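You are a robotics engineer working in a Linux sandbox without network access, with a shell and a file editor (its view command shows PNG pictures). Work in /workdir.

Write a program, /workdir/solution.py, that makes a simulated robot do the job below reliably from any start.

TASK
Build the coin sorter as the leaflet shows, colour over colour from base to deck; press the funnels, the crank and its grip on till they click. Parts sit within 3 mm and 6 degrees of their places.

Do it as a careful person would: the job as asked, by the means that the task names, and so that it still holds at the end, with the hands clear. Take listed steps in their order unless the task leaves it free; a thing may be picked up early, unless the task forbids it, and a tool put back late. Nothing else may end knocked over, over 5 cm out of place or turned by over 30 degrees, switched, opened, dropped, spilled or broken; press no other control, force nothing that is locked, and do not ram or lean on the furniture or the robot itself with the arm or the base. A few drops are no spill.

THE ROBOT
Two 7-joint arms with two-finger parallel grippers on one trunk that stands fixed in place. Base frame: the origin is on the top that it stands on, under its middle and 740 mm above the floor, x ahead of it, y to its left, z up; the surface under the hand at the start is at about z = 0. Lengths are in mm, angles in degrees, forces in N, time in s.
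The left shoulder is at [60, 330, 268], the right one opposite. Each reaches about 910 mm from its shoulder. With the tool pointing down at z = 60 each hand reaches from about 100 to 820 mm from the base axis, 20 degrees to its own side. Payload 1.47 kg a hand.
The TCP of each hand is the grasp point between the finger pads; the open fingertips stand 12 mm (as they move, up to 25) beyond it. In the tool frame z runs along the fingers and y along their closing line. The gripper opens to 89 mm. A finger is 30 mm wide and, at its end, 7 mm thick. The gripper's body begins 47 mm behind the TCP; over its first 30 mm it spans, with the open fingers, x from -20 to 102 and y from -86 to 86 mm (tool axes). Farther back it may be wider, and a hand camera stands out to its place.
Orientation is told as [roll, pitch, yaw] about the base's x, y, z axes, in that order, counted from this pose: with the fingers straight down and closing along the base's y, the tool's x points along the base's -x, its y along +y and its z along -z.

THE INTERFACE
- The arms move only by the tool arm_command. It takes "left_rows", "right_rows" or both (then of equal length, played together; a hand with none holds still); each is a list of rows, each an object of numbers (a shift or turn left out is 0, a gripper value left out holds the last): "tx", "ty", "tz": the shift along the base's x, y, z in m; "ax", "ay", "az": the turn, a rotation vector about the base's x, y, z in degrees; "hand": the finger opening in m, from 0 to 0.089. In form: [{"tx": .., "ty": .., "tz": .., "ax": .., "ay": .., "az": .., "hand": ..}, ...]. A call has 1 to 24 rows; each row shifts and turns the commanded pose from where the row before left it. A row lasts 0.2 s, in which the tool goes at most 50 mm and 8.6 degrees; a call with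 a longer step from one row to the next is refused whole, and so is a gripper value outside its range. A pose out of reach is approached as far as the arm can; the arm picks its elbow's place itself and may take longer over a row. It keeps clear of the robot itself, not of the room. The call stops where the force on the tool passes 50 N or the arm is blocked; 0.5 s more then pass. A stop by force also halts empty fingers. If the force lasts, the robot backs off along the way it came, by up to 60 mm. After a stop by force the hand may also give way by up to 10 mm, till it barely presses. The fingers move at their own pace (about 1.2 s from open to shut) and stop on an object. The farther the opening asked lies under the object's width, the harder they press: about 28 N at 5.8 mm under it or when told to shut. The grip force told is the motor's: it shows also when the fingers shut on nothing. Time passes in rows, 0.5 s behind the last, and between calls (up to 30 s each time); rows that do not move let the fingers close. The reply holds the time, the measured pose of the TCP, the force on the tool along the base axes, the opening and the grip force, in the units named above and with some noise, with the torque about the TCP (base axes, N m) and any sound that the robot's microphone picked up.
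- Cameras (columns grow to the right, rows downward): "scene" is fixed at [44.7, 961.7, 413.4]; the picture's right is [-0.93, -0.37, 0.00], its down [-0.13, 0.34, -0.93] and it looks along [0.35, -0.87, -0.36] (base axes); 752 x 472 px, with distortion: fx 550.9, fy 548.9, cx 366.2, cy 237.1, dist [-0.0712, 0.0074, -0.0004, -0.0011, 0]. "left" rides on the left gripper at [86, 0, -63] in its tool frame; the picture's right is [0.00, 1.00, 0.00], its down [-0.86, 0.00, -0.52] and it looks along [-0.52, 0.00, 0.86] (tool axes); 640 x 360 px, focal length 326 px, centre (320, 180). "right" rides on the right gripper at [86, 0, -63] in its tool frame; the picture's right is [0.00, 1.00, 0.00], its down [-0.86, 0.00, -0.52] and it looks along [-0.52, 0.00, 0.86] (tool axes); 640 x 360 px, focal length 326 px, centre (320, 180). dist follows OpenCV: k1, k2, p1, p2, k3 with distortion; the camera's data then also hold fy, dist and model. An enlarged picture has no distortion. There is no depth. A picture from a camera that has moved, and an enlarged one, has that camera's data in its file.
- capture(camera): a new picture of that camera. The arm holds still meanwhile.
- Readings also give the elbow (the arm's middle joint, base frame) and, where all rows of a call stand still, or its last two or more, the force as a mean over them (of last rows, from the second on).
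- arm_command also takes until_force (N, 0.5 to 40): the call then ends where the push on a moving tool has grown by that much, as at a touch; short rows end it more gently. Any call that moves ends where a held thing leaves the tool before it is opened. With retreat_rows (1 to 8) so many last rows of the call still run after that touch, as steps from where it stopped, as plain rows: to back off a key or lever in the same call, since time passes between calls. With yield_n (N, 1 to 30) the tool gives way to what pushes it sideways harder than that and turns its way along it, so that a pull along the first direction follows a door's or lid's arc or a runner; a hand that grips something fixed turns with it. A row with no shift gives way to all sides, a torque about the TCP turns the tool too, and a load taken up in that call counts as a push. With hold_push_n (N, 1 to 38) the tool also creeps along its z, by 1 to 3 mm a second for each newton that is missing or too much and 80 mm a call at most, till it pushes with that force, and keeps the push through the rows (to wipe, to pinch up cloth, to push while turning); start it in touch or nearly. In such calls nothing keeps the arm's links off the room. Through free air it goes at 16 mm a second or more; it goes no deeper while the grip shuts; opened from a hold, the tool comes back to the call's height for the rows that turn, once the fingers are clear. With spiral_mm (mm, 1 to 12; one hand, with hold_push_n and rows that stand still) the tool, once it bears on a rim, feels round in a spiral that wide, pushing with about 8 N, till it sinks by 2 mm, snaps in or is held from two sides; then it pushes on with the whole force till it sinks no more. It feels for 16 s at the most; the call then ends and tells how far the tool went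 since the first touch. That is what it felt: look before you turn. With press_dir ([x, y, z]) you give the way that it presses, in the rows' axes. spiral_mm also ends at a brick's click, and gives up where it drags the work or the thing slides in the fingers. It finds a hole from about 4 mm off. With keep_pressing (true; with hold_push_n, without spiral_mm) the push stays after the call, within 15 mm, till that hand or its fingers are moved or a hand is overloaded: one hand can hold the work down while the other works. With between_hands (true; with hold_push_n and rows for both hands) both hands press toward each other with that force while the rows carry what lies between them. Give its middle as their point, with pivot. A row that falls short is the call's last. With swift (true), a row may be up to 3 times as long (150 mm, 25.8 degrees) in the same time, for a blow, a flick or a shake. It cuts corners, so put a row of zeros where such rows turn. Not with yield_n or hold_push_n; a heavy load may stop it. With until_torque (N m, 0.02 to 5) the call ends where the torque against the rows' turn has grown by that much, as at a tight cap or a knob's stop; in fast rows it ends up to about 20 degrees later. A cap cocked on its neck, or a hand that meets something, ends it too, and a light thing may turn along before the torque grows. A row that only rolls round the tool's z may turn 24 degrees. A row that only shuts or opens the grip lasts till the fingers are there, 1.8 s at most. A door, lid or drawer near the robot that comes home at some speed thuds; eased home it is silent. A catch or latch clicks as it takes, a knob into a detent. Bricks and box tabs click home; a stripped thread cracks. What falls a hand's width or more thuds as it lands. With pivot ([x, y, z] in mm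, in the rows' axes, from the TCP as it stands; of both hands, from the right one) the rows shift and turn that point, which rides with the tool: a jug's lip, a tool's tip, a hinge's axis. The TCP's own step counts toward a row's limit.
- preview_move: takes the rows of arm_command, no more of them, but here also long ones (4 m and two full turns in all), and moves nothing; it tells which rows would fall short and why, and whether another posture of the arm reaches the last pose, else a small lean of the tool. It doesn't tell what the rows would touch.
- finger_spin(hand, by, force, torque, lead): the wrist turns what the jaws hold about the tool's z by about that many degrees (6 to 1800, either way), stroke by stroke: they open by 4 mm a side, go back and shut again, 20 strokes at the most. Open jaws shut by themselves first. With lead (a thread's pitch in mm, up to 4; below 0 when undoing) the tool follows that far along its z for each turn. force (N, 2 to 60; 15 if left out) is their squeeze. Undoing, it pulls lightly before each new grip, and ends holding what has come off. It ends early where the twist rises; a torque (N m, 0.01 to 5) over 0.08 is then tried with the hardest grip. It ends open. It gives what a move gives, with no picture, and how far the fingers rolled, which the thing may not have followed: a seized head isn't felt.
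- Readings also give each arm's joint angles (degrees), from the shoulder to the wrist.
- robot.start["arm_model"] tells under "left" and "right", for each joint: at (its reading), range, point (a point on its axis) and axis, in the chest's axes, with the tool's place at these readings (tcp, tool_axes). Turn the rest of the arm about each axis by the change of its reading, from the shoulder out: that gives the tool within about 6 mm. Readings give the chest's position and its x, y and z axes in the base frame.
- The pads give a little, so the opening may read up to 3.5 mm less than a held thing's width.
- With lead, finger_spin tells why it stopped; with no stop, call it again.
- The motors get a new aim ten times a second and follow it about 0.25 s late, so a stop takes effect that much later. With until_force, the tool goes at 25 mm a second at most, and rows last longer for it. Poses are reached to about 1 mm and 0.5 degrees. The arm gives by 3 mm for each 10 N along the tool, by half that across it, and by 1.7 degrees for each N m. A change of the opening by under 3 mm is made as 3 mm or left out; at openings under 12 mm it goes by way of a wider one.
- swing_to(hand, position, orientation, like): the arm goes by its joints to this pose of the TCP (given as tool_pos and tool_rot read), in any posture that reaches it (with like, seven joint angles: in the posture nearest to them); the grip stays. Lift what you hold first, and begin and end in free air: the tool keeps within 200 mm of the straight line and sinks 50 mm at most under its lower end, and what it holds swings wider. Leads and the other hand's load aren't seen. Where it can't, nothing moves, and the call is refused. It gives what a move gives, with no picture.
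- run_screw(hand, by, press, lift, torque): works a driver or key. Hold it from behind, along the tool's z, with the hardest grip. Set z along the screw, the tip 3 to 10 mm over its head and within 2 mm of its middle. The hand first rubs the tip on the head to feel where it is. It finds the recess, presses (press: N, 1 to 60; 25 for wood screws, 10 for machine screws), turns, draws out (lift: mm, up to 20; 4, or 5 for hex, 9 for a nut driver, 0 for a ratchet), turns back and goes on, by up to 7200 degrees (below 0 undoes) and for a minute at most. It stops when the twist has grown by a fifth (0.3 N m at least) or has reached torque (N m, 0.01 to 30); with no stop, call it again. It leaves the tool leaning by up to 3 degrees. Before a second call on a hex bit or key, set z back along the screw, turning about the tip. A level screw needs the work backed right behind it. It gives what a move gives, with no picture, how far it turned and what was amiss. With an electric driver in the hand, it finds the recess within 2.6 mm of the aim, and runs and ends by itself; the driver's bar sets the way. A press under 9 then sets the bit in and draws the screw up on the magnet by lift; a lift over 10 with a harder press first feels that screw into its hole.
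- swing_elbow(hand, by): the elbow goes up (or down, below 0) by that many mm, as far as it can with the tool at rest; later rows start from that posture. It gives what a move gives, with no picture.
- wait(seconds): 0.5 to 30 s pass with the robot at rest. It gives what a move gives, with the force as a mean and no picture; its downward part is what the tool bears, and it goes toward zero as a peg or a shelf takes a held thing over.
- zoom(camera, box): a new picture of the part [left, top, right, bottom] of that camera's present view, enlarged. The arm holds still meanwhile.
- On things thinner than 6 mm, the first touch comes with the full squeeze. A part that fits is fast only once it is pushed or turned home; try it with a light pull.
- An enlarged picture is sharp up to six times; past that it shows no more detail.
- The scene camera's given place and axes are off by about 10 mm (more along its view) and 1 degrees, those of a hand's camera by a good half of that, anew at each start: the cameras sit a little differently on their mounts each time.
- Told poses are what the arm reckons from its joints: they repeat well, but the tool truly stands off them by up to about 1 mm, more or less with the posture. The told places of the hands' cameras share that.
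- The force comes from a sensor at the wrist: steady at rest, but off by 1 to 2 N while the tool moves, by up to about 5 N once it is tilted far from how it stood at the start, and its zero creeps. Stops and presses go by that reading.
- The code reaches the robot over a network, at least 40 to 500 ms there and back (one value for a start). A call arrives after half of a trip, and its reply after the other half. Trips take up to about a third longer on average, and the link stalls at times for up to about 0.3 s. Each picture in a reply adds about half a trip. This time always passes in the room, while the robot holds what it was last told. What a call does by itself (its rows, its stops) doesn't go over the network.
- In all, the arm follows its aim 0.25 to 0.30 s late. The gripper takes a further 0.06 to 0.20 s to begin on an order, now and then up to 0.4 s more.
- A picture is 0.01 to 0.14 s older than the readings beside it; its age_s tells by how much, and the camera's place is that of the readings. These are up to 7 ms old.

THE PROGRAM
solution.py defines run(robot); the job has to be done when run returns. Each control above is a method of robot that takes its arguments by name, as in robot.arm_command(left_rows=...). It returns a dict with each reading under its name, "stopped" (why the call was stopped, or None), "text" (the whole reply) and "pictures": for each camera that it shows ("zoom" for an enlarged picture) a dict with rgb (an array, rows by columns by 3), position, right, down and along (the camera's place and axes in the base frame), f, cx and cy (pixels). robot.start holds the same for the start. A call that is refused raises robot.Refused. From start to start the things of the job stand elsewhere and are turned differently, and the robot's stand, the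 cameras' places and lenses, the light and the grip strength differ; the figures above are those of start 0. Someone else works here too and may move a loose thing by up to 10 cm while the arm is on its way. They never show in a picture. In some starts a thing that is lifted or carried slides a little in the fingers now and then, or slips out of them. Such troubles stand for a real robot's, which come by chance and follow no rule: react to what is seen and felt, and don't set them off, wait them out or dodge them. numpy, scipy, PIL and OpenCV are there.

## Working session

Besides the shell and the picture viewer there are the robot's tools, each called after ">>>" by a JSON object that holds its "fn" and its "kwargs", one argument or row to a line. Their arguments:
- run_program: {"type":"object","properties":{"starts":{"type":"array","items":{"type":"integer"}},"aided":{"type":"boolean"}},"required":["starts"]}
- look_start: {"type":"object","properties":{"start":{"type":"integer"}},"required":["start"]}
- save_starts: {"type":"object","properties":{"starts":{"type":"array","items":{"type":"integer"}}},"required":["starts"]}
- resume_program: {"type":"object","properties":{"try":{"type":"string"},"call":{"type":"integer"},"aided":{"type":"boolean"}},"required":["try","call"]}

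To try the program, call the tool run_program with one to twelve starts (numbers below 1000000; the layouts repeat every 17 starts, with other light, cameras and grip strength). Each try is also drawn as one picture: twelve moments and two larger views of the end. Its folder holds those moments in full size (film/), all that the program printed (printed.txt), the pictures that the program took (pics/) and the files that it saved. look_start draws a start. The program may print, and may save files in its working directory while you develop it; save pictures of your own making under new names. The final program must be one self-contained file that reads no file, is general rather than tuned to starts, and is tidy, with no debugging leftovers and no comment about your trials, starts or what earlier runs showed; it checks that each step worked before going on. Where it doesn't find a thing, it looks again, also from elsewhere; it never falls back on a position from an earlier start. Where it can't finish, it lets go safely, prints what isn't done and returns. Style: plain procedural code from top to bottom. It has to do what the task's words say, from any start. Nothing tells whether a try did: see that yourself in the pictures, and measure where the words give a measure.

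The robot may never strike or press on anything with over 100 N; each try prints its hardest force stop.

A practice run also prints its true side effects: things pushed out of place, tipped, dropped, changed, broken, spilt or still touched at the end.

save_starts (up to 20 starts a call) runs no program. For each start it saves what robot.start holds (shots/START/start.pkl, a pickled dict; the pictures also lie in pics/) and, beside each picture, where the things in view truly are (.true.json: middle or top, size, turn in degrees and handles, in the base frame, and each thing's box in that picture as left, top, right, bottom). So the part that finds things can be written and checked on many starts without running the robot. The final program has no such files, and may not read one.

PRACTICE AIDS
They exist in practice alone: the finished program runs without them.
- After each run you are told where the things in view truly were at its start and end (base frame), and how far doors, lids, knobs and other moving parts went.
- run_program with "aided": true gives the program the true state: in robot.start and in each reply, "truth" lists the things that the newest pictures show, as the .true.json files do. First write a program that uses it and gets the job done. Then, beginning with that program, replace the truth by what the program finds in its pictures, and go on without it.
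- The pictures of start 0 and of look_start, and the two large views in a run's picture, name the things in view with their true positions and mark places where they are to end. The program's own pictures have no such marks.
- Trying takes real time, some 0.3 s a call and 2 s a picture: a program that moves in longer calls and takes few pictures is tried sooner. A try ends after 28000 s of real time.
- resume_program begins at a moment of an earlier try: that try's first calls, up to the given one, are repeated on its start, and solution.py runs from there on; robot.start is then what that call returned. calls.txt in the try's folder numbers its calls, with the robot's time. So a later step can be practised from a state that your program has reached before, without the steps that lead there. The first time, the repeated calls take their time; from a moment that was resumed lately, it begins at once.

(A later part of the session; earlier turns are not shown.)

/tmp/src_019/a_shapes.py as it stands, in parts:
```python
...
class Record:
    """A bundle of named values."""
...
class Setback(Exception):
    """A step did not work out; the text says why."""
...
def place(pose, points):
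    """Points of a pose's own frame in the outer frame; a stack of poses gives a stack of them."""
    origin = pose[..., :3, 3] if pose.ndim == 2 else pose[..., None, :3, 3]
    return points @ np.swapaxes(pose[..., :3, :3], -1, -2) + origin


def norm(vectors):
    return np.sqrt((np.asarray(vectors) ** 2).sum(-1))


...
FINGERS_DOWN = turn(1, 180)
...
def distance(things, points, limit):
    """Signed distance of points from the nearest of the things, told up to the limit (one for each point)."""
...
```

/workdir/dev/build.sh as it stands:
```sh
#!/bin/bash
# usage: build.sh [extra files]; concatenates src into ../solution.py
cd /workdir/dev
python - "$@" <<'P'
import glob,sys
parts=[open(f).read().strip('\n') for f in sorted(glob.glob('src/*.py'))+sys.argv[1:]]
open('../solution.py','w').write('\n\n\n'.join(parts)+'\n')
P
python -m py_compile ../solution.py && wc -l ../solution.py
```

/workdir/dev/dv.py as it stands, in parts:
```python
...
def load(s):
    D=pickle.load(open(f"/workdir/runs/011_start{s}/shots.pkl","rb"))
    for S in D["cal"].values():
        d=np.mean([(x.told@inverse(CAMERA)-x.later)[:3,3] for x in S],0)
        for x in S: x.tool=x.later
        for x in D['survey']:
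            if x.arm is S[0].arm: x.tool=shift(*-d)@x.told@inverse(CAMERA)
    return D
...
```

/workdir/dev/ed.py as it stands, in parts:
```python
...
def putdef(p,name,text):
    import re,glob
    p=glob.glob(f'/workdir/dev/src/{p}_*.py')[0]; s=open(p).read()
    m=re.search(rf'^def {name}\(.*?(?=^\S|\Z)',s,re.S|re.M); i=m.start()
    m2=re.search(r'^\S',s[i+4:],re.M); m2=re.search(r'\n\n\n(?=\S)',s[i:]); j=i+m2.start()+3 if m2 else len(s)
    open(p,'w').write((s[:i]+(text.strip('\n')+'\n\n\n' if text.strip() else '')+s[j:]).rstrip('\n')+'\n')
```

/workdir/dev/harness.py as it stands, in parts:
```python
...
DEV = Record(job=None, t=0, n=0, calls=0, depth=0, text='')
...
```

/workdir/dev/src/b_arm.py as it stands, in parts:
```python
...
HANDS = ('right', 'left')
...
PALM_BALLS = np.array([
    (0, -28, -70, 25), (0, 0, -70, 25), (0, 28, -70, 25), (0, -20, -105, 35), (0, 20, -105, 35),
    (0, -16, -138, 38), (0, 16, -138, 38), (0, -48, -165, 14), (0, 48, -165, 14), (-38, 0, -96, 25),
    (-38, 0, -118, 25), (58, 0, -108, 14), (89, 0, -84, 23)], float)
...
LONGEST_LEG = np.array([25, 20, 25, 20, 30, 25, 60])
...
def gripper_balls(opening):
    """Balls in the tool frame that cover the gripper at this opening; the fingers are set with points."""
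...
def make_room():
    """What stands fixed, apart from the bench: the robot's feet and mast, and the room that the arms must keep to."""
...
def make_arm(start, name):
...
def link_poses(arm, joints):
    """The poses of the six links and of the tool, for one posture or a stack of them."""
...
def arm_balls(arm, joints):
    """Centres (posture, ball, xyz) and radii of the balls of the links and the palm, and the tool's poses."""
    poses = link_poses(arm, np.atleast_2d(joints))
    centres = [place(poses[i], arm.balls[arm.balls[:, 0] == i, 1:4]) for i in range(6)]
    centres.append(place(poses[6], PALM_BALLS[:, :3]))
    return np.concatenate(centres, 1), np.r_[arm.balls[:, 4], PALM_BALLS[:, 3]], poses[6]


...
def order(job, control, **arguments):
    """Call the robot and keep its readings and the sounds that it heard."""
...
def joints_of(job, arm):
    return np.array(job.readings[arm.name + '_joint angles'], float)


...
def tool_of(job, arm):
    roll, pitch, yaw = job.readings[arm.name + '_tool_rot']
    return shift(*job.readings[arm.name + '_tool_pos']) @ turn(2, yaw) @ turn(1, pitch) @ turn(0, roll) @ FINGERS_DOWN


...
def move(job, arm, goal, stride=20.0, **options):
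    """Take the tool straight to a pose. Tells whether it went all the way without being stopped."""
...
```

```bash
cd /workdir/dev; cat src/d_*.py src/e_*.py
```

```text
# ---------------------------------------------------------------- fitting models to pictures

def project(shot, points):
    camera = camera_of(shot)
    seen = (points - camera[:3, 3]) @ camera[:3, :3]
    return seen[..., :2] / np.maximum(seen[..., 2:], 1) * shot.focal + shot.centre


def in_picture(pixels, border=3):
    return ((pixels > border) & (pixels < PICTURE - 1 - border)).all(-1)


def creases_of(item):
    """Points along the edges of a model: place, direction, the two faces' normals, and how the edge bends."""
    spacing = max(3.0, norm(item.high - item.low) / 40)
    rows = []

    def add(*fields):
        count = max(len(field) for field in fields if np.ndim(field) == 2)
        rows.append(np.hstack([np.broadcast_to(field, (count, np.shape(field)[-1])) for field in fields]))

    def circle(centre, radius, before, after, bend):
        count = max(12, int(2 * np.pi * radius / spacing))
        out = np.c_[around(1, np.arange(count) * 360 / count), np.zeros(count)]
        add(centre + radius * out, np.cross(UP, out), before[0] * out + before[1] * UP,
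            after[0] * out + after[1] * UP, [bend])

    def line(a, b, before, after, bend):
        count = int(norm(b - a) / spacing) + 1
        add(a + (np.arange(count)[:, None] + 0.5) / count * (b - a), unit(b - a), before, after, [bend])

    for solid in item.solids:
        following = np.roll(solid.outline, -1, 0)
        normals = unit(following - solid.outline) @ [[0, -1], [1, 0]]
        for a, b, before, after in zip(solid.outline, following, np.roll(normals, 1, 0), normals):
            bend = np.degrees(np.arctan2(before[0] * after[1] - before[1] * after[0], before @ after))
            if solid.axis is None:
                bottom, top, side = solid.low[2], solid.high[2], np.r_[after, 0]
                line(np.r_[a, top], np.r_[b, top], side, UP, 90)
                line(np.r_[a, bottom], np.r_[b, bottom], side, -UP, 90)
                line(np.r_[a, bottom], np.r_[a, top], np.r_[before, 0], side, bend)
            elif a[0] > 0:
                circle(np.r_[solid.axis, a[1]], a[0], before, after, bend)
    for x, y, z, radius in item.marks:
        face = (0, np.sign(z - item.low[2] - 0.1))
        circle(np.array([x, y, z]), radius, face, face, 90)
    return np.vstack(rows)


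def contours(item, eye):
    """Points and directions of the lines that a model shows to an eye, all in the model's own frame."""
    if not hasattr(item, 'creases'):
        item.creases = creases_of(item)
    points, directions, before, after, bend = np.split(item.creases, [3, 6, 9, 12], axis=1)
    facing = np.c_[((eye - points) * before).sum(1), ((eye - points) * after).sum(1)] > 0
    shown = (facing.all(1) & (np.abs(bend[:, 0]) > 60)) | ((facing.sum(1) == 1) & (bend[:, 0] > 0))
    points, directions = [points[shown]], [directions[shown]]
    for solid in (solid for solid in item.solids if solid.axis is not None):
        towards = eye[:2] - solid.axis
        for a, b in zip(solid.outline, np.roll(solid.outline, -1, 0)):
            outward, upward = b[1] - a[1], a[0] - b[0]
            cosine = (outward * a[0] + upward * (a[1] - eye[2])) / max(outward * norm(towards), 1e-9)
            if outward > 2 and abs(cosine) < 0.95:
                for side in (-1, 1):
                    out = around(1, np.degrees(np.arctan2(towards[1], towards[0]) + side * np.arccos(cosine)))
                    ends = np.r_[solid.axis + a[0] * out, a[1]], np.r_[solid.axis + b[0] * out, b[1]]
                    points.append(np.linspace(*ends, int(outward / 3) + 3)[1:-1])
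                    directions.append(np.tile(unit(ends[1] - ends[0]), (len(points[-1]), 1)))
    return np.vstack(points), np.vstack(directions)


def unhidden(shot, points, things):
    """Which of the points the picture shows, past the things and the fingers."""
    eye = camera_of(shot)[:3, 3]
    shown = in_picture(project(shot, points)) & (points[:, 2] > -3)
    rays = np.linspace(points[shown], eye, 60)[:-4].swapaxes(0, 1)
    shown[shown] = in_plain_sight(eye, points[shown], things) & (distance([shot.fingers], rays, 3.0).min(1) > 2)
    return shown


def shown_contours(shot, item, pose, things=()):
    points, directions = contours(item, place(inverse(pose), camera_of(shot)[:3, 3]))
    shown = unhidden(shot, place(pose, points), [posed(item, pose), *things])
    return points[shown], directions[shown]


def picture_lines(shot, pose, points, directions):
    """Where contour points lie in the picture, and which way they run there."""
    pixels = project(shot, place(pose, points))
    return pixels, unit(project(shot, place(pose, points + 0.1 * directions)) - pixels)


def sample(layer, pixels):
    spots = pixels.reshape(-1, pixels.shape[-2], 2).astype(np.float32)
    values = cv2.remap(layer, spots, None, cv2.INTER_LINEAR, borderMode=cv2.BORDER_REPLICATE)
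    return values.reshape(pixels.shape[:-1] + layer.shape[2:])


def tones(shot):
    """The picture, smoothed, on a scale on which edges count alike in light and shade."""
    if 'tones' not in shot.layers:
        shot.layers['tones'] = np.log(cv2.GaussianBlur(shot.rgb.astype(np.float32), (0, 0), 0.9) + 25)
    return shot.layers['tones']


def edges_near(shot, pixels, along, width):
    """For each point of a line, the offset across it of the likeliest edge; NaN where there is none."""
    across = along @ [[0, 1], [-1, 0]]
    offsets = np.arange(-width - 1.5, width + 1.6, 0.5)
    strip = pixels[:, None] + offsets[:, None] * across[:, None]
    behind, here, ahead = (sample(tones(shot), strip + step * along[:, None]) for step in (-1.5, 0, 1.5))
    mean = (behind + here + ahead) / 3
    strength = norm(mean[:, 2:] - mean[:, :-2])
    askew = norm(ahead - behind)[:, 2:-2] / 3
    left, peak, right = strength[:, :-2], strength[:, 1:-1], strength[:, 2:]
    offsets = offsets[2:-2] + 0.25 * np.clip((left - right) / np.minimum(left + right - 2 * peak, -1e-6), -1, 1)
    merit = np.sqrt(np.minimum(peak, 0.4)) * np.exp(-(offsets / width) ** 2)
    merit *= (peak >= left) & (peak >= right) & (peak > 0.035) & (askew < 0.5 * peak)
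    best = np.arange(len(pixels)), merit.argmax(1)
    return np.where(merit[best] > 0, offsets[best], np.nan)


def share_found(pose, lines):
    """The share of the contours that lie on edges; it counts for less where those all run one way."""
    shares = []
    for shot, points, directions in lines:
        pixels, along = picture_lines(shot, pose, points, directions)
        found = np.nan_to_num(np.exp(-edges_near(shot, pixels, along, 1.5) ** 2 / 2))
        spreads = [np.linalg.det(along.T * weights @ along + 2 * weights.mean() * np.eye(2))
                   for weights in (found, np.ones(len(found)))]
        shares.append(min(found.mean(), 1.2 * np.sqrt(max(spreads[0], 0) / spreads[1])))
    return np.average(shares, weights=[len(line[1]) for line in lines])


def fit(item, pose, shots, slack, things=(), axes=np.eye(3), widths=(5, 3, 2, 1.5), mount_slack=()):
    """Shift and turn a model until its contours lie on the edges in the pictures.

    slack tells how far it may be off, in mm along the axes and in degrees about them. With mount_slack,
    the mount of the pictures' camera is put right as well. Gives the pose and the share of the contours found.
    """
    arm, mount = shots[0].arm, shots[0].arm.mount
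    spread = np.r_[slack, mount_slack]

    def state(scaled):
        change = scaled * spread
        if len(mount_slack):
            arm.mount = varied(mount, change[6:])
        return varied(pose, np.r_[axes @ change[:3], axes @ change[3:6]], item.middle)

    def misses(scaled, matches):
        moved = state(scaled)
        return [((project(shot, place(moved, points)) - edges) * across).sum(1)
                for shot, points, edges, across in matches]

    scaled, lines = np.zeros(len(spread)), []
    for round_, width in enumerate(widths):
        moved, matches = state(scaled), []
        if round_ in (0, 2):
            lines = [(shot, *shown_contours(shot, item, moved, things)) for shot in shots]
            lines = [line for line in lines if len(line[1]) > 8]
        for shot, points, directions in lines:
            pixels, along = picture_lines(shot, moved, points, directions)
            offsets, across = edges_near(shot, pixels, along, width), along @ [[0, 1], [-1, 0]]
            found = np.isfinite(offsets)
            matches.append((shot, points[found], (pixels + offsets[:, None] * across)[found], across[found]))
        if sum(len(match[1]) for match in matches) < 8:
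            return moved, 0.0
        for _ in range(3):
            miss = np.concatenate(misses(scaled, matches))
            slopes = np.array([np.concatenate(misses(scaled + step, matches)) - miss
                               for step in 1e-3 * np.eye(len(spread))]) / 1e-3
            weights = min(1, 40 * len(matches) / len(miss)) / (1 + (3 * miss / width) ** 2) / (width / 3) ** 2
            scaled -= np.linalg.solve(slopes * weights @ slopes.T + np.eye(len(spread)),
                                      slopes * weights @ miss + scaled)
    return state(scaled), share_found(state(scaled), lines)
# ---------------------------------------------------------------- finding things

BENCH = np.array([(-60.0, -450.0), (700.0, 660.0)])
# For each colour, the ramps of hue, saturation and brightness within which a pixel counts as it.
COLOURS = {
    'red': ((-30, -12, 12, 19), (0.15, 0.3, 9, 10), (0.1, 0.2, 9, 10)),
    'orange': ((12, 19, 28.5, 32), (0.25, 0.42, 9, 10), (0.15, 0.3, 9, 10)),
    'yellow': ((35.5, 39.5, 56, 70), (0.25, 0.38, 9, 10), (0.2, 0.4, 9, 10)),
    'green': ((60, 90, 150, 165), (0.1, 0.22, 9, 10), (0.08, 0.16, 9, 10)),
    'blue': ((180, 200, 235, 255), (0.12, 0.25, 9, 10), (0.08, 0.16, 9, 10)),
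    'wood': ((27, 30.5, 38, 42), (0.2, 0.3, 0.62, 0.75), (0.4, 0.6, 9, 10)),
    'cream': ((-99, -98, 998, 999), (-2, -1, 0.27, 0.38), (0.65, 1.0, 9, 10)),
    'dark': ((-99, -98, 998, 999), (-2, -1, 0.3, 0.55), (-2, -1, 0.6, 1.6)),
    'steel': ((-99, -98, 998, 999), (-2, -1, 0.45, 0.7), (-2, -1, 9, 10)),
}


def balance_white(arm, shots):
    """Set a camera's colour gains by the bench's wood, which fills most of the pictures."""
    spots = np.mgrid[100:550:10, -400:600:10, 0:1].reshape(3, -1).T
    pixels = np.vstack([sample(shot.rgb, project(shot, spots[unhidden(shot, spots, [])])) for shot in shots]) + 1.0
    tint = np.log(pixels / pixels[:, 1:2])
    warmth = tint[:, 0] - tint[:, 2]
    arm.gains = np.exp([0.19, 0, -0.33] - np.median(tint[warmth > np.median(warmth)], 0))


def colour_layer(shot, colour):
    """How well each pixel fits a colour, from 0 to 1."""
    if 'hsv' not in shot.layers:
        balanced = cv2.GaussianBlur(shot.rgb, (0, 0), 1) * shot.arm.gains
        hsv = cv2.cvtColor(balanced.astype(np.float32), cv2.COLOR_RGB2HSV)
        shot.layers['hsv'] = (hsv[..., 0] + 60) % 360 - 60, hsv[..., 1], hsv[..., 2] / 140
    if colour not in shot.layers:
        fits = [np.interp(values, ramp, (0, 1, 1, 0)) for values, ramp in zip(shot.layers['hsv'], COLOURS[colour])]
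        shot.layers[colour] = np.prod(fits, 0).astype(np.float32)
    return shot.layers[colour]


def edge_layers(shot, reach):
    """For each of eight directions, how clear (0 to 255) an edge runs that way within reach of each pixel."""
    if 'edges' not in shot.layers:
        dx, dy = (cv2.Sobel(tones(shot), cv2.CV_32F, *axis, scale=1 / 8) for axis in ((1, 0), (0, 1)))
        slopes = np.array([norm(dx * s - dy * c) for c, s in around(1, np.arange(8) * 22.5).tolist()])
        clear = np.clip((slopes - 1.5 * np.roll(slopes, 4, 0) - 0.02) / 0.09, 0, 1)
        shot.layers['edges'] = (clear * 255).astype(np.uint8)
    kernel = cv2.getStructuringElement(cv2.MORPH_ELLIPSE if reach < 8 else cv2.MORPH_RECT, (2 * reach + 1,) * 2)
    return np.array([cv2.dilate(layer, kernel).ravel() for layer in shot.layers['edges']])


def open_view(shot, things):
    """1 at the pixels that neither the fingers nor the things cover."""
    mask = np.zeros(PICTURE[::-1], np.uint8)
    mask[2:-2, 2:-2] = 1
    for item in [shot.fingers, *things]:
        for solid in item.solids:
            corners = place(item.pose, surface([solid], 25.0))
            corners = corners[place(inverse(camera_of(shot)), corners)[:, 2] > 30]
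            if len(corners) > 2:
                cv2.fillConvexPoly(mask, cv2.convexHull(project(shot, corners).astype(np.int32)), 0)
    return mask


def pixel_numbers(shot, points, shifts):
    """The number of the pixel under each point, for each shift of them all; those outside fall on the border."""
    camera = camera_of(shot)
    seen = ((points - camera[:3, 3]) @ camera[:3, :3]).T.astype(np.float32)
    seen = seen[:, None] + (shifts @ camera[:3, :3]).T.astype(np.float32)[..., None]
    scale = np.float32(shot.focal) / np.maximum(seen[2], 1)
    column, row = (np.clip(seen[k] * scale + np.float32(shot.centre[k] + 0.5), 0, PICTURE[k] - 1) for k in (0, 1))
    return row.astype(np.int32) * PICTURE[0] + column.astype(np.int32)


def pixel_size(shot, pose):
    """About how many mm a pixel covers at the height of a pose."""
    return (camera_of(shot)[2, 3] - pose[2, 3]) / shot.focal


def resting_poses(item, rests):
    """The poses in which a thing may lie on the bench, with its middle over the origin."""
    poses = []
    for rest in rests:
        period = item.period if abs(rest[2, 2]) > 0.999 else 180 if item.two_ended else 360
        yaws = np.arange(0, period or 1, 10 if item.period else 15)
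        poses += [grounded(item, pose) for pose in turn(2, yaws) @ rest]
    return poses


def search_view(item, pose, shot, things, grain):
    """What a search for the thing needs of a picture: its open pixels, its edges, and the pixels worth trying."""
    pixel = pixel_size(shot, pose)
    mask = open_view(shot, things)
    colour, points = next(iter(item.paint.items()))
    span = int(norm(item.middle - points).mean() / pixel) + 1
    coloured = cv2.blur(colour_layer(shot, colour) * mask, (2 * span + 1,) * 2) > 0.02
    crossed = edge_layers(shot, span)
    likely = (coloured & (mask > 0)).ravel() & (np.minimum(crossed[:4], crossed[4:]).max(0) > 128)
    edges = sum(edge_layers(shot, max(1, round(reach * grain / pixel))) // 2 for reach in (0.8, 1.6))
    return Record(shot=shot, mask=mask.ravel(), likely=likely, edges=edges)


def guesses(item, shots, things, area, rests, heights):
    """Poses within an area in which the thing's contours and colours roughly fit the pictures, the best first."""
    level = shift(z=min(heights))
    grain = max(norm(item.high - item.low) / 64, min(pixel_size(shot, level) for shot in shots))
    steps = np.arange(-23, 24, 2) * grain
    grid = np.stack(np.meshgrid(steps, steps, heights), -1).reshape(-1, 3)
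    floors = ('base', 'deck', 'hopper ring', 'star wheel') if max(heights) > 15 else ()
    screens = [other for other in things if other.name not in floors]
    views = [search_view(item, level, shot, screens, grain) for shot in shots]
    poses, found = resting_poses(item, rests), []
    centre = np.array([[0, 0, min(place(poses[0], item.middle)[2], 60)]])
    for x, y in np.mgrid[tuple(slice(low + 24 * grain, high + 24 * grain, 48 * grain)
                               for low, high in area.T)].reshape(2, -1).T:
        shifts = grid + (x, y, 0)
        shifts = shifts[(shifts[:, :2] < area[1]).all(1) & (distance(things, shifts + 6 * UP, 5.0) > 0)]
        pixels = [pixel_numbers(view.shot, centre, shifts)[:, 0] for view in views]
        seeing = [view for view, numbers in zip(views, pixels) if view.mask[numbers].any()]
        shifts = shifts[np.any([view.likely[numbers] for view, numbers in zip(views, pixels)], 0)]
        for pose in poses if len(shifts) else ():
            found += best_shifts(item, pose, seeing, shifts)
    return sorted((guess for guess in found if guess[0] > 0.1), key=first, reverse=True)


def best_shifts(item, pose, views, shifts):
    """The score and the shifted pose for the best of the shifts at each height."""
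    painted, counted = np.zeros((2, len(item.paint), len(shifts)))
    for view in views:
        for k, (colour, points) in enumerate(item.paint.items()):
            pixels = pixel_numbers(view.shot, place(pose, points), shifts)
            painted[k] += (colour_layer(view.shot, colour).ravel()[pixels] * view.mask[pixels]).sum(1)
            counted[k] += view.mask[pixels].sum(1)
    painted = (painted / (counted + 2)).mean(0)
    likely = painted > max(0.25, 0.6 * painted.max())
    if not likely.any():
        return []
    shifts, lined, counted = shifts[likely], 0, 0
    there = shift(*shifts.mean(0)) @ pose
    for view in views:
        eye = place(inverse(there), camera_of(view.shot)[:3, 3])
        points, directions = contours(item, eye)
        chosen = np.arange(0, len(points), len(points) // 70 + 1)
        chosen = chosen[in_plain_sight(eye, points[chosen], [posed(item, np.eye(4))])]
        points, directions = points[chosen], directions[chosen]
        along = picture_lines(view.shot, there, points, directions)[1]
        way = np.round(np.arctan2(along[:, 1], along[:, 0]) * 8 / np.pi).astype(int) % 8
        pixels = pixel_numbers(view.shot, place(pose, points), shifts)
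        lined += (view.edges[way, pixels] * view.mask[pixels]).mean(1) / 255
        counted += view.mask[pixels].mean(1)
    scores = lined / (counted + 0.4) * np.sqrt(painted[likely])
    best = [np.argmax(scores * (shifts[:, 2] == height)) for height in np.unique(shifts[:, 2])]
    return [(scores[k], shift(*shifts[k]) @ pose) for k in best]


def paint_match(item, pose, shots, things=()):
    """How well the colours in the pictures fit the thing in this pose, from 0 to 1."""
    matches = []
    for colour, points in item.paint.items():
        points = place(pose, points)
        values = [sample(colour_layer(shot, colour), project(shot, points))[unhidden(shot, points, things)]
                  for shot in shots]
        matches.append(np.concatenate(values))
    return np.mean([values.mean() for values in matches if len(values)] or [0])


def shown_part(item, pose, shots, things):
    """The largest part of the thing that one of the pictures shows, from 0 to 1."""
    return max(unhidden(shot, place(pose, item.skin[::len(item.skin) // 60 + 1]), things).mean() for shot in shots)


def end_evidence(item, pose, shots, things):
    """How many more points are found than missed of the circles that tell the ends of a tube or the grip apart."""
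    ends = [(64, item.high[0] - 3.1, 1)] if item.kind == 'tube' else [(0, 4.5, -1), (29.2, 6.9, 1)]
    out, total = np.c_[around(1, range(0, 360, 15)), np.zeros(24)], 0
    for shot in shots:
        sight = place(inverse(pose), camera_of(shot)[:3, 3])
        for height, radius, facing in ends:
            if facing * unit(sight - height * UP)[2] > 0.2:
                points = radius * out + height * UP
                offsets = edges_near(shot, *picture_lines(shot, pose, points, np.cross(UP, out)),
                                     np.clip(0.7 * shot.focal / norm(sight), 1, 4))
                total += np.where(np.isfinite(offsets), 1, -1)[unhidden(shot, place(pose, points), things)].sum()
    return total


def other_way_round(item, pose, shots, things=()):
    """The fit of a tube or the grip with its ends swapped, if the pictures speak for that; else None."""
    if item.kind in ('tube', 'grip'):
        other, share = fit(item, pose @ end_over_end(item), shots, [3, 3, 2, 0.05, 0.05, 3], things)
        if end_evidence(item, other, shots, things) > end_evidence(item, pose, shots, things) + 10:
            return other, share
    return None


def settle(item, pose, shots, things, doubt, trust=0.25):
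    """Fit a thing that lies about, at most about doubt off the pose. Gives (quality, pose).

    It keeps its lean unless it fits clearly better with another. Where its colours do not match, the quality
    falls to the part trust of it.
    """
    pixels = doubt / min(pixel_size(shot, pose) for shot in shots)
    if pixels > 4:
        pose = fit(item, pose, shots, [2 * doubt, 2 * doubt, 3, 0.05, 0.05, 8], things,
                   widths=np.linspace(min(1.5 * pixels, 20), 6, 3))[0]
    kept, kept_share = fit(item, pose, shots, [6, 6, 4, 0.05, 0.05, 10], things)
    if kept_share > 0.3:
        kept, kept_share = other_way_round(item, kept, shots, things) or (kept, kept_share)
    tilted, tilted_share = fit(item, kept, shots, [4, 4, 4, 10, 10, 5], things)
    better = tilted_share > kept_share + 0.08 and angle_between(tilted[:3, 2], kept[:3, 2]) < 9.5
    pose, share = (tilted, tilted_share) if better else (kept, kept_share)
    askew = 4 < angle_between(pose[:3, 2], UP) % 90 < 86
    coloured = np.interp(paint_match(item, pose, shots, things), (0, 0.6), (trust, 1))
    return share * coloured * (1 - 0.1 * askew), pose


def find(item, shots, things, area=BENCH, rests=None, heights=(0, TRAY_TOP), in_view=0.7):
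    """The quality and the pose of the thing's best fit among those that lie free of the other things.

    A fit counts less where the pictures show less of the thing than the part in_view.
    """
    results, tried = [(0.0, None)], []
    grain = norm(item.high - item.low) / 64
    for score, pose in guesses(item, shots, things, area, item.rests if rests is None else rests, heights):
        middle = place(pose, item.middle)
        alike = [other for other in tried if norm(place(other, item.middle) - middle) < 20 * grain]
        alike = [other for other in alike if norm(other[2] - pose[2]) < 0.01]
        if len(alike) > 1 or any(np.abs(other - pose)[:3, :3].max() < 0.4 for other in alike):
            continue
        if len(tried) == 16 or score < 0.6 * max(results, key=first)[0]:
            break
        tried.append(pose)
        quality, pose = settle(item, pose, shots, things, 2 * grain)
        skin = place(pose, item.skin)
        if (distance(things, np.r_[skin, skin + 6 * UP], 0.0).min() > -2.5
                and all(norm(place(pose, item.middle) - spot) > 15 for spot in item.ruled_out)):
            results.append((quality * min(1, shown_part(item, pose, shots, things) / in_view), pose))
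    return max(results, key=first)
```

```bash
cd /workdir/runs; grep -h "REFUSED" 019_*/log.txt | sed 's/.*REFUSED//' | cut -c1-150 | sed 's/\[.*//' | sort | uniq -c | sort -rn | head; for d in 018_* 019_*; do echo -n "$d:$(grep -c REFUSED $d/log.txt) "; done; echo; grep -h -B2 -A1 "REFUSED" 019_start213/log.txt | cut -c1-260 | head -30
```

```text
     61  swing_to it found no way there; nothing moved 
018_start102:0 018_start105:0 018_start107:0 018_start109:0 018_start110:0 018_start111:0 018_start113:0 018_start114:0 018_start115:2 018_start116:0 018_start117:0 018_start118:0 019_start204:1 019_start205:0 019_start207:6 019_start208:0 019_start209:2 019_start210:2 019_start212:0 019_start213:9 019_start214:4 019_start215:12 019_start217:25 019_start218:0 
 438.3 #226   follow green tube shot51 = True q0.84 <[479.8 132.8  12.5] z[   0 -100    0] a-90.8> 
 445.2 #229   follow green tube shot52 = True q0.79 <[479.7 132.6  12.6] z[   0 -100    0] a-90.6> 
 454.9 #236    REFUSED swing_to it found no way there; nothing moved [ 50.  12. -14. 147. -72. -54.  24.]
 456.6 #238    REFUSED swing_to it found no way there; nothing moved [ 76.  15. -40. 147. -71. -60.  27.]
 460.4 #241    REFUSED swing_to it found no way there; nothing moved [ 90.  21. -55. 146. -70. -65.  30.]
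 461.8 #243    REFUSED swing_to it found no way there; nothing moved [103.  33. -70. 145. -66. -77.  36.]
 463.5 #244   carry right = None [ 44.  22.  -6. 123.  -3.   6.  82.] 
--
 567.0 #284   follow orange tube shot59 = True q0.81 <[107.2 -40.7  15.8] z[100   0   0] a-141.5> 
 574.0 #287   follow orange tube shot60 = True q0.86 <[107.1 -40.5  16.8] z[100   0  -2] a-174.5> 
 584.1 #294    REFUSED swing_to it found no way there; nothing moved [ 38. -10.  25. 138. -21.  89. -30.]
 585.9 #296    REFUSED swing_to it found no way there; nothing moved [ 55. -16.  14. 144. -27.  85. -36.]
 587.8 #298    REFUSED swing_to it found no way there; nothing moved [ 41. -28.  32. 153. -25.  76. -51.]
 589.6 #300    REFUSED swing_to it found no way there; nothing moved [ 62.  -9.   2. 137. -24.  91. -27.]
 591.3 #301   carry left = None [  40.    9.   14.  123.   34.   81. -141.] 
--
 683.4 #349   follow orange tube shot69 = True q0.82 <[106.7 -41.8  16.5] z[100   1  -1] a-177.5> 
 690.2 #352   follow orange tube shot70 = True q0.84 <[107.2 -40.9  17.5] z[100   1  -3] a-178.5> 
 700.2 #359    REFUSED swing_to it found no way there; nothing moved [ 21. -12.  41. 138. -19.  88. -33.]
 705.3 #361   carry left = <[258.  174.2   8.6] z[  0   0 100] a50.8> [ 24. -36.  48. 154. -16.  72. -60.] 
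```

```bash
cd /workdir/dev; cat rs.py t27.py t17.py probe1.py ed.py | head -220
```

```text
from dv import *
import glob as _g
def rundir(n,s=None):
    g=_g.glob(f'/workdir/runs/{int(n):03d}_start{"*" if s is None else s}'); return g[0]
def getshot(d,n):
    D=pickle.load(open(f'{d}/shot{n}.pkl','rb'))
    arm=Record(name=D['arm'],mount=D['mount'],gains=D['gains'],load=None)
    kit=make_kit()
    for p,q in zip(kit,D['poses']): p.pose=q; p.missing=q is None
    room=make_room()
    for name,pose in D['room']:
        if name=='leaflet': L=make_leaflet(); L.pose=pose; L.missing=False; room.append(L)
    s=Record(arm=arm,rgb=cv2.imdecode(D['png'],1),tool=D['tool'],focal=D['focal'],centre=D['centre'],fingers=thing('fingers',finger_solids(D['opening']),D['tool']),layers={},kit=kit,room=room,n=n,D=D)
    return s
def named(s,name): return next(p for p in s.kit if p.name==name)
def others(s,item): return [p for p in s.kit+s.room if p.pose is not None and p is not item and p.name!='bounds']
def offjob(run,st,n,built=1):
    d=rundir(run,st); last=getshot(d,n); S=[getshot(d,k) for k in range(1,9)]
    cal={}
    for k in range(19,max(n,45)+1)[::-1]:
        s=getshot(d,k); cal.setdefault(s.arm.name,s.arm)
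    for k in range(46,100):
        if len(cal)==2 or not __import__('os').path.exists(f'{d}/shot{k}.pkl'): break
        s=getshot(d,k); cal.setdefault(s.arm.name,s.arm)
    for s in S: s.arm=cal[s.arm.name]
    start=pickle.load(open('/workdir/shots/0/start.pkl','rb'))
    room=[thing('leaflet',t.solids,t.pose) if t.name=='leaflet' else t for t in last.room]
    room+=[thing('holder', [lathe([(10, 0), (17, 0), (17, 21), (10, 21)])], p) for nm,p in last.D['room'] if nm=='holder']
    job=Record(readings=dict(start),room=room,kit=last.kit,built=last.kit[:built],steps=make_steps(last.kit),arms={n:make_arm(start,n) for n in HANDS},overview=S,refused=[],shunned=[],dice=np.random.default_rng(0))
    for arm in job.arms.values():
        spot = shift(330, 1.25 * arm.shoulder[1] + 90 * (arm.shoulder[1] < 0), 350)
        arm.rest=min(filter(None,[best_posture(job, arm, [spot @ turn(2, yaw) @ FINGERS_DOWN]) for yaw in range(0, 360, 30)]), key=first)[1]
    return job
if __name__=='__main__':
    a=sys.argv[1:]; raw='-r' in a; a=[x for x in a if x!='-r']; d=rundir(*a[0].split(':')); ims=[]
    for n in a[1:]:
        s=getshot(d,int(n)); K=[p for p in s.kit if p.pose is not None]
        im=s.rgb.copy() if raw else cv2.resize(draw(s,K,things=K),None,fx=.5,fy=.5,interpolation=cv2.INTER_AREA)
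        cv2.putText(im,n,(4,16),0,.5,(255,255,0),1); ims.append(im)
    mont(ims,'/tmp/v.png',2)
from t17 import *
def lying(it,c,z):
    z=unit(np.array(z,float)); x=unit(np.cross(np.cross(z,UP),z)); P=np.eye(4); P[:3,:3]=np.c_[x,np.cross(z,x),z]
    note_pose(it,1,shift(*c)@P@shift(*-it.middle))
def case(run,st,n,k,c=None,z=None):
    job=offjob(run,st,n); it=job.kit[k] if isinstance(k,int) else nm(job,k)
    if k=='pillar':
        L=[p for p in job.kit if p.kind=='pillar']; it=next((p for p in L if p.missing),None) or next(p for p in L if abs(p.pose[2,2])<.5)
    if c: lying(it,c,z)
    print('==',st); return job,it
C={'205':(19,205,83,'red funnel'),'213':(19,213,95,'blue funnel'),'210':(19,210,99,'green funnel'),'207':(19,207,64,'red funnel',(269,-42,23),(0,-1,0)),
'208':(19,208,308,'pillar'),'212':(19,212,86,'pillar',(535,-23,9),(0,-1,0)),'215':(19,215,84,'pillar',(542,66,9),(.2,-.98,0)),'217':(19,217,143,'pillar',(472,116,9),(.75,.66,0))}
if __name__=='__main__':
    for a in sys.argv[1:]: trial(*case(*C[a]))
from rs import *
def show(p): return p and (round(p.cost),p.arm.name,(p.pose@p.grasp)[:3,2].round(1),p.width,'cam',place(p.grasp,CAMERA[:3,3]).round())
def trial(job,it,depth=0):
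    step=next(s for s in job.steps if s.item is it); t=time.time()
    p=plan_ahead(job,step,it.pose); print('  '*depth,it.name,middle_of(it).round(),it.pose[:3,2].round(1),'direct',show(p),f'{time.time()-t:.0f}s',flush=True)
    if p or depth>2: return bool(p)
    r=plan_aside(job,step)
    if r:
        p,goals=r
        w=best_way(job,p.arm,it,goals,p.grasp,[p.width+10],0); print('  '*depth,' aside',len(goals),show(p),f'{time.time()-t:.0f}s'); old=it.pose
        note_pose(it,1,w.pose); ok=trial(job,it,depth+1); it.pose=old; return ok
    print('  '*depth,' NO ASIDE',f'{time.time()-t:.0f}s')
def nm(job,n): return next(p for p in job.kit if p.name==n)
import pickle
def run(robot):
    start=pickle.load(open('/workdir/shots/0/start.pkl','rb')) if 'arm_model' not in robot.start else robot.start
    arm=make_arm(start,'right'); q=np.array(robot.start['right_joint angles']); goal=np.array([95,-4,-68,125,59,75,-120.]); t=robot.start['time_s']
    for joints in np.linspace(q,goal,LEGS+1)[1:]:
        tool = link_poses(arm, joints)[6]
        angles = Rotation.from_matrix((tool @ FINGERS_DOWN)[:3, :3]).as_euler('xyz', degrees=True)
        try:
            r=robot.swing_to(hand='right', position=tool[:3, 3].tolist(), orientation=angles.tolist(), like=joints.tolist())
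            print(joints.round(),r['right_joint angles'],round(r['time_s']-t,1),r['stopped']); t=r['time_s']
        except robot.Refused as e: print(joints.round(),e)
def sub(p,a,b,n=1):
    p='/workdir/dev/'+p if '/' in p or p=='harness.py' else __import__('glob').glob(f'/workdir/dev/src/{p}_*.py')[0]
    s=open(p).read(); assert s.count(a)>=1,(p,a); open(p,'w').write(s.replace(a,b) if n==0 else s.replace(a,b,n))
def putdef(p,name,text):
    import re,glob
    p=glob.glob(f'/workdir/dev/src/{p}_*.py')[0]; s=open(p).read()
    m=re.search(rf'^def {name}\(.*?(?=^\S|\Z)',s,re.S|re.M); i=m.start()
    m2=re.search(r'^\S',s[i+4:],re.M); m2=re.search(r'\n\n\n(?=\S)',s[i:]); j=i+m2.start()+3 if m2 else len(s)
    open(p,'w').write((s[:i]+(text.strip('\n')+'\n\n\n' if text.strip() else '')+s[j:]).rstrip('\n')+'\n')
```

```bash
cd /workdir/runs; for s in 217 215 207; do echo == $s; grep -h -A1 "REFUSED" 019_start$s/log.txt | sed 's/swing_to it found no way there; nothing moved//' | cut -c1-150 | head -16; done; sed -n '286,292p' 019_start213/calls.txt | cut -c1-200
```

```text
== 217
 590.6 #325   REFUSED  [ 46.  15.  64.  87. -13.  86. -99.]
 590.6 #326   REFUSED  [ 39.  23.  78.  87. -21.  88. -93.]
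 590.6 #327   REFUSED  [  70.    9.   35.   88.   -4.   85. -105.]
 593.0 #329   REFUSED  [ 37.  31.  88.  86. -30.  92. -87.]
 593.0 #330   REFUSED  [  97.   10.    5.   76.    0.   94. -108.]
 593.0 #330  locate red funnel !! no camera can be brought to look there
--
 724.3 #411    REFUSED  [  67.    9.   37.   97.   -4.   77. -105.]
 724.3 #412    REFUSED  [  52.   12.   54.   96.   -8.   77. -102.]
 724.3 #413    REFUSED  [  92.    7.   10.   97.   -0.   77. -108.]
 724.3 #414    REFUSED  [ 39.  18.  72.  96. -17.  79. -96.]
 728.4 #416    REFUSED  [ 34.  31.  86.  95. -30.  84. -87.]
 728.4 #416   locate red funnel !! no camera can be brought to look there
--
 743.2 #423   REFUSED  [ 35.  45.  96.  94. -44.  92. -78.]
 746.4 #425   REFUSED  [ -15.  -20.  105.   96.   21.   80. -123.]
== 215
1082.6 #618    REFUSED  [ 85. -31. -15. 150. -42.  91. -42.]
1084.3 #620    REFUSED  [ 66. -30.   2. 151. -37.  86. -48.]
1086.0 #622    REFUSED  [ 79. -42.  -6. 159. -45.  86. -54.]
1087.8 #624    REFUSED  [ 95. -44. -19. 158. -50.  93. -48.]
1089.5 #625   carry left = None [ 80. -35. -13. 163. -40.  87. 145.] [2s]
--
1134.4 #653    REFUSED  [ 86. -30. -16. 150. -42.  92. 138.]
1136.2 #655    REFUSED  [ 66. -29.   1. 151. -37.  86. 132.]
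1138.0 #657    REFUSED  [ 80. -41.  -7. 159. -45.  86. 126.]
1139.8 #659    REFUSED  [ 95. -43. -20. 158. -50.  94. 132.]
1141.6 #660   carry left = None [ 82. -35. -14. 163. -40.  87. -34.] [3s]
--
1205.4 #694    REFUSED  [ 65. -42.   6. 160. -40.  80. -60.]
1207.1 #696    REFUSED  [ 49. -31.  17. 152. -32.  81. -54.]
1208.7 #698    REFUSED  [104. -34. -31. 149. -47.  99. -36.]
1210.4 #700    REFUSED  [ 53. -21.   9. 143. -30.  89. -42.]
== 207
 287.2 #143    REFUSED  [  22.  -83.   48.  147. -166.  -37. -144.]
 288.7 #145    REFUSED  [  22.  -83.   48.  147. -166.  -37. -144.]
 290.4 #147    REFUSED  [  22.  -83.   48.  147. -166.  -37. -144.]
 305.1 #153   carry left = <[187.8  63.2   9. ] z[  0   0 100] a154.0> [-151.   86.  -91.  157. -157.  -27. -111.] 
--
 721.6 #398   REFUSED  [ 35.  47. 103. 100. -44.  92. -69.]
 724.9 #401   check_loose_parts  = None ['red funnel', 'orange funnel'] 
--
 750.8 #410   REFUSED  [ 70.  26.  59.  71. -20.  89. -49.]
 750.8 #410  do_step orange funnel !! the robot refused swing_to
--
 765.2 #412   REFUSED  [ 48.   4.  59. 108.   9.  61. -23.]
 765.2 #412  do_step green funnel !! the robot refused swing_to
286 579.2 s arm_command
287 580.3 s wait
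288 582.2 s arm_command
289 584.1 s arm_command
290 585.9 s wait
291 587.8 s wait
292 589.6 s wait
```

```bash
cd /workdir/dev; python - <<'P'
from ed import *
putdef('b','swing','''
def swing_leg(job, arm, joints):
    """Make a short swing, or where the robot refuses that, a straight move; tell whether it did either."""
    tool = link_poses(arm, joints)[6]
    angles = Rotation.from_matrix((tool @ FINGERS_DOWN)[:3, :3]).as_euler('xyz', degrees=True)
    try:
        stopped = order(job, 'swing_to', hand=arm.name, position=tool[:3, 3].tolist(), orientation=angles.tolist(),
                        like=joints.tolist())['stopped']
    except Setback:
        try:
            return move(job, arm, tool, until_force=8)
        except Setback:
            return False
    arm.aim = tool_of(job, arm) if stopped else tool
    if stopped:
        arm.refused.append(joints)
        raise Setback(f'the {arm.name} arm was stopped on its way')
    return True


def swing(job, arm, goal):
    """Swing the joints evenly to a posture; tell whether the robot did it.

    It is done in short legs, since on a long one the robot may choose another way and knows nothing of the room.
    """
    start = joints_of(job, arm)
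    legs = int((np.abs(goal - start) / LONGEST_LEG).max()) + 1
    for joints in np.linspace(start, goal, legs + 1)[1:]:
        if not swing_leg(job, arm, joints) or np.abs(joints_of(job, arm) - joints).max() > 20:
            arm.refused.append(joints)
            return False
    return True
''')
P
cat > probe2.py <<'P'
import pickle
def run(robot):
    start=pickle.load(open('/workdir/shots/0/start.pkl','rb'))
    job=Record(robot=robot,readings=dict(robot.start),sounds='',arms={n:make_arm(start,n) for n in HANDS})
    arm=job.arms['left']; arm.aim=tool_of(job,arm); print(joints_of(job,arm),arm.aim[:3,3])
    q=joints_of(job,arm)
    for goal in GOALS:
        goal=np.array(goal,float); q=joints_of(job,arm)
        legs = int((np.abs(goal - q) / LONGEST_LEG).max()) + 1
        for joints in np.linspace(q, goal, legs + 1)[1:]:
            n=DEV.calls; ok=swing_leg(job,arm,joints); print(joints.round(),ok,DEV.calls-n,joints_of(job,arm).round(),tool_of(job,arm)[:3,3].round())
P
grep -n "1082.6\|1080\.\|107[0-9]\." ../runs/019_start215/calls.txt | head; grep -B6 "1082.6 #618" ../runs/019_start215/log.txt | cut -c1-220
```

```text
609:609 1072.7 s arm_command
610:610 1073.7 s wait
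611:611 1073.8 s capture
612:612 1074.7 s arm_command
613:613 1076.7 s arm_command
614:614 1078.2 s arm_command
615:615 1079.2 s wait
616:616 1080.8 s arm_command
617:617 1082.6 s arm_command
1047.0 #603   measure_anchor base = True 0.83 <[372.  144.3  -0.1] z[  0   0 100] a-82.1> 
1047.0 #603   sits_right pillar (shot105,shot106) = True q0.73 off [-0.2  0.3 -0.2] (0.39,0.03) 
1047.0 #603  > do_step pillar
1047.0 #603   plan_transfer pillar = plan left c139 tool <[246.8 241.2  38.9] z[ 37  60 -71] a58.1> q[ 94. -14. -12. 151. -29.  83. 156.]  [4s]
1067.3 #608   follow pillar shot107 = True q0.84 <[295.1 317.7  17.8] z[-53 -85   0] a58.1> 
1073.7 #611   follow pillar shot108 = True q0.84 <[294.9 317.6  17.5] z[-53 -85   0] a58.1> 
1082.6 #618    REFUSED swing_to it found no way there; nothing moved [ 85. -31. -15. 150. -42.  91. -42.]
```

```bash
cd /workdir/dev; cat > t33.py <<'P'
from rs import *
import re
start=pickle.load(open('/workdir/shots/0/start.pkl','rb'))
arms={n:make_arm(start,n) for n in HANDS}; room=make_room()[:4]
def gaps(arm,way):
    c,r,tool=arm_balls(arm,way); link=np.r_[arm.balls[:,0],np.full(len(PALM_BALLS),6)]
    fb=gripper_balls(40)[len(PALM_BALLS):]; c=np.concatenate([c,place(tool,fb[:,:3])],1); r=np.r_[r,fb[:,3]]; link=np.r_[link,np.full(len(fb),7)]
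    out={}
    for nm,a,b in (('hand-upper',link>=6,link<=2),('wrist-upper',(link==4)|(link==5),link<=2),('hand-fore',link>=6,(link==3)|(link==4))):
        out[nm]=(norm(c[:,a,None]-c[:,None,b])-r[a,None]-r[b]).min()
    for t in room:
        for nm,a in (('h',link>=6),('l',(link>=2)&(link<6))):
            k=t.name+nm; out[k]=min(out.get(k,999),(distance([t],c[:,a],r[a]+99)-r[a]).min())
    return {k:int(v) for k,v in out.items() if v<60}
import glob
for f in sorted(glob.glob('/workdir/runs/01[5-9]_*/log.txt')):
    L=open(f).read().split('\n'); pend=[]
    for l in L:
        m=re.search(r'REFUSED swing_to.*\[(.*)\]',l)
        if m: pend.append(np.array(m.group(1).split(),float)); continue
        m=re.search(r'carry (\w+) = None \[(.*?)\]',l)
        if m and pend:
            q=np.array(m.group(2).split(),float); arm=arms[m.group(1)]
            print(f[14:26],m.group(1),q,gaps(arm,q[None]))
            for g in pend[:4]: print('    ',g,gaps(arm,np.linspace(q,g,30)))
        elif pend and 'ShowAll':
            for g in pend[:3]: print(f[14:26],'goal only',g,'L',gaps(arms['left'],g[None]),'R',gaps(arms['right'],g[None]))
        pend=[]
P
OMP_NUM_THREADS=1 python t33.py | cut -c1-200 | head -70
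```

```text
017_start102 right [ -55.  -27.   75.  154.  119.  102. -140.] {'wrist-upper': 45, 'hand-fore': 44}
     [-48. -27.  69. 154. 119.  98.  42.] {'wrist-upper': 45, 'hand-fore': 44}
     [-68. -30.  90. 154. 124. 106.  36.] {'wrist-upper': 45, 'hand-fore': 44}
     [ 29.  21. -12. 125.  82. 101.  33.] {'wrist-upper': 45, 'hand-fore': 44}
     [-93. -29. 109. 141. 106. 113.  33.] {'wrist-upper': 45, 'hand-fore': 44}
017_start102 right [-38. -38.  53. 152. 119. 102.  58.] {'hand-fore': 44}
     [ -69.  -23.   91.  154.  119.  100. -147.] {'wrist-upper': 45, 'hand-fore': 44}
     [ -76.   -6.   99.  152.  112.   85. -153.] {'wrist-upper': 50, 'hand-fore': 44}
     [  32.   21.  -14.  125.   82.  101. -147.] {'hand-fore': 44}
     [ -68.  -36.   90.  155.  127.  110. -141.] {'wrist-upper': 45, 'hand-fore': 44}
017_start102 goal only [ 61.  22.  28. 128. -86. 104. 150.] L {'mastl': 53} R {'mastl': 53}
017_start102 goal only [ 39.  30.  53. 128. -94. 115. 150.] L {'mastl': 53} R {'mastl': 52}
017_start108 left [ 30.  16.  13. 119.  83. -23.  83.] {'hand-fore': 51}
     [ 48.  27.  13. 111.  28. -10. 112.] {'hand-fore': 51}
     [ 40.  21.  15. 109.  23. -17. 100.] {'hand-fore': 51}
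     [  30.   43.   47.  100. -130.   28.  111.] {'hand-fore': 51}
     [ 53.  32.  -8.  99. -82.   3. 119.] {'hand-fore': 51}
017_start108 goal only [ 61.  27. -12. 112. -25. -12. 125.] L {} R {}
018_start115 goal only [   0.  -92.    9.  148.   31.  129. -102.] L {'hand-upper': 2, 'hand-fore': 49} R {'hand-upper': 2, 'hand-fore': 49}
018_start115 goal only [ -13.  -94.    9.  146.   30.  136. -114.] L {'hand-upper': -9, 'hand-fore': 45} R {'hand-upper': -9, 'hand-fore': 45}
019_start204 goal only [  2. -69.  18. 144.   5. 114. 129.] L {'hand-upper': 11} R {'hand-upper': 11}
019_start207 goal only [  22.  -83.   48.  147. -166.  -37. -144.] L {'hand-fore': 45, 'mastl': 24} R {'hand-fore': 45, 'mastl': 24}
019_start207 goal only [  22.  -83.   48.  147. -166.  -37. -144.] L {'hand-fore': 45, 'mastl': 24} R {'hand-fore': 45, 'mastl': 24}
019_start207 goal only [  22.  -83.   48.  147. -166.  -37. -144.] L {'hand-fore': 45, 'mastl': 24} R {'hand-fore': 45, 'mastl': 24}
019_start207 goal only [ 35.  47. 103. 100. -44.  92. -69.] L {'masth': 43, 'mastl': 28} R {'masth': 43, 'mastl': 28}
019_start207 goal only [ 70.  26.  59.  71. -20.  89. -49.] L {'mastl': 38} R {'mastl': 38}
019_start207 goal only [ 48.   4.  59. 108.   9.  61. -23.] L {'mastl': 4} R {'mastl': 4}
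019_start209 goal only [  16.   25.   -1.  114.   68.   90. -141.] L {'hand-fore': 45} R {'hand-fore': 45}
019_start209 goal only [  43.   29.  -33.  113.   77.  101. -144.] L {'hand-fore': 45} R {'hand-fore': 45}
019_start210 goal only [ 56.  28. -50. 114.  -6. 101. 150.] L {} R {}
019_start210 goal only [ 43.  23. -36. 114. -10. 102. 156.] L {} R {}
019_start213 right [ 44.  22.  -6. 123.  -3.   6.  82.] {'hand-fore': 50}
     [ 50.  12. -14. 147. -72. -54.  24.] {'hand-fore': 44}
     [ 76.  15. -40. 147. -71. -60.  27.] {'hand-fore': 44}
     [ 90.  21. -55. 146. -70. -65.  30.] {'hand-fore': 44}
     [103.  33. -70. 145. -66. -77.  36.] {'hand-fore': 44}
019_start213 left [  40.    9.   14.  123.   34.   81. -141.] {'hand-fore': 45}
     [ 38. -10.  25. 138. -21.  89. -30.] {'hand-fore': 44}
     [ 55. -16.  14. 144. -27.  85. -36.] {'hand-fore': 44}
     [ 41. -28.  32. 153. -25.  76. -51.] {'hand-fore': 44}
     [ 62.  -9.   2. 137. -24.  91. -27.] {'hand-fore': 44}
019_start213 goal only [ 21. -12.  41. 138. -19.  88. -33.] L {} R {}
019_start214 right [-47. -14.  56. 128. -77. -23.  18.] {'hand-fore': 51}
     [-62. -19.  86. 145. -24.  -2.  18.] {'hand-fore': 51}
     [-65. -45.  83. 145.  -3.  -3.  22.] {'hand-fore': 49}
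     [-53. -22.  74. 129. -67. -23.  18.] {'hand-fore': 51}
     [ -2.  10.  39. 120.   9.  45.  34.] {'hand-fore': 46}
019_start215 left [ 80. -35. -13. 163. -40.  87. 145.] {}
     [ 85. -31. -15. 150. -42.  91. -42.] {'hand-fore': 44}
     [ 66. -30.   2. 151. -37.  86. -48.] {'hand-fore': 44}
     [ 79. -42.  -6. 159. -45.  86. -54.] {'hand-fore': 44}
     [ 95. -44. -19. 158. -50.  93. -48.] {'hand-fore': 44}
019_start215 left [ 82. -35. -14. 163. -40.  87. -34.] {}
     [ 86. -30. -16. 150. -42.  92. 138.] {'hand-fore': 44}
     [ 66. -29.   1. 151. -37.  86. 132.] {'hand-fore': 44}
     [ 80. -41.  -7. 159. -45.  86. 126.] {'hand-fore': 44}
     [ 95. -43. -20. 158. -50.  94. 132.] {'hand-fore': 44}
019_start215 left [ 80. -35. -13. 163. -40.  87. 145.] {}
     [ 65. -42.   6. 160. -40.  80. -60.] {'hand-fore': 44}
     [ 49. -31.  17. 152. -32.  81. -54.] {'hand-fore': 44}
     [104. -34. -31. 149. -47.  99. -36.] {'hand-fore': 44}
     [ 53. -21.   9. 143. -30.  89. -42.] {'hand-fore': 44}
019_start217 goal only [ 46.  15.  64.  87. -13.  86. -99.] L {'hand-fore': 50} R {'hand-fore': 50}
019_start217 goal only [ 39.  23.  78.  87. -21.  88. -93.] L {'hand-fore': 53} R {'hand-fore': 53}
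019_start217 goal only [  70.    9.   35.   88.   -4.   85. -105.] L {'hand-fore': 48, 'mastl': 57} R {'hand-fore': 48, 'mastl': 57}
019_start217 goal only [  67.    9.   37.   97.   -4.   77. -105.] L {'hand-fore': 48, 'mastl': 52} R {'hand-fore': 48, 'mastl': 52}
019_start217 goal only [  52.   12.   54.   96.   -8.   77. -102.] L {'hand-fore': 49, 'mastl': 59} R {'hand-fore': 49, 'mastl': 59}
019_start217 goal only [  92.    7.   10.   97.   -0.   77. -108.] L {'hand-fore': 47, 'mastl': 47} R {'hand-fore': 47, 'mastl': 47}
019_start217 goal only [ 35.  45.  96.  94. -44.  92. -78.] L {} R {}
019_start217 goal only [ -15.  -20.  105.   96.   21.   80. -123.] L {'hand-fore': 44, 'mastl': 21} R {'hand-fore': 44, 'mastl': 21}
```

```bash
cd /workdir/dev; cat > probe2.py <<'P'
import pickle
CASES=[('left',[80,-35,-13,163,-40,87,145],[[85,-31,-15,150,-42,91,-42]]),('left',[40,9,14,123,34,81,-141],[[38,-10,25,138,-21,89,-30]]),
 ('right',[44,22,-6,123,-3,6,82],[[50,12,-14,147,-72,-54,24]]),('right',[-47,-14,56,128,-77,-23,18],[[-62,-19,86,145,-24,-2,18]])]
def run(robot):
    start=pickle.load(open('/workdir/shots/0/start.pkl','rb'))
    job=Record(robot=robot,readings=dict(robot.start),sounds='',arms={n:make_arm(start,n) for n in HANDS})
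    name,_,GOALS=min(CASES,key=lambda c:np.abs(joints_of(job,job.arms[c[0]])-c[1]).max())
    arm=job.arms[name]; arm.aim=tool_of(job,arm); print(joints_of(job,arm),arm.aim[:3,3])
    for goal in GOALS:
        goal=np.array(goal,float); q=joints_of(job,arm)
        legs = int((np.abs(goal - q) / LONGEST_LEG).max()) + 1
        for joints in np.linspace(q, goal, legs + 1)[1:]:
            n=DEV.calls; ok=swing_leg(job,arm,joints); print(joints.round(),ok,DEV.calls-n,joints_of(job,arm).round(),tool_of(job,arm)[:3,3].round())
P
./build.sh harness.py probe2.py; grep -h -B3 "REFUSED" ../runs/019_start214/log.txt | head -5 | cut -c1-200; grep -n " 45[0-9]\.[0-9] s" ../runs/019_start213/calls.txt
```

```text
2200 ../solution.py
 703.6 #396   plan_transfer green funnel = plan right c266 tool <[358.6 -45.8  45.7] z[ 19  45 -87] a144.5> q[-72. -48.  73. 149. -98. -73. -12.]  
 719.7 #403   follow green funnel shot75 = True q0.72 <[347.3 -21.9  24.6] z[ 61 -72  33] a10.0> 
 725.4 #406   follow green funnel shot76 = True q0.69 <[347.7 -21.8  24.3] z[ 60 -72  33] a9.9> 
 734.9 #413    REFUSED swing_to it found no way there; nothing moved [-62. -19.  86. 145. -24.  -2.  18.]
 736.5 #415    REFUSED swing_to it found no way there; nothing moved [-65. -45.  83. 145.  -3.  -3.  22.]
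232:232 450.1 s arm_command
233:233 451.2 s wait
234:234 452.9 s arm_command
235:235 454.9 s arm_command
236:236 456.6 s wait
237:237 458.3 s wait
```

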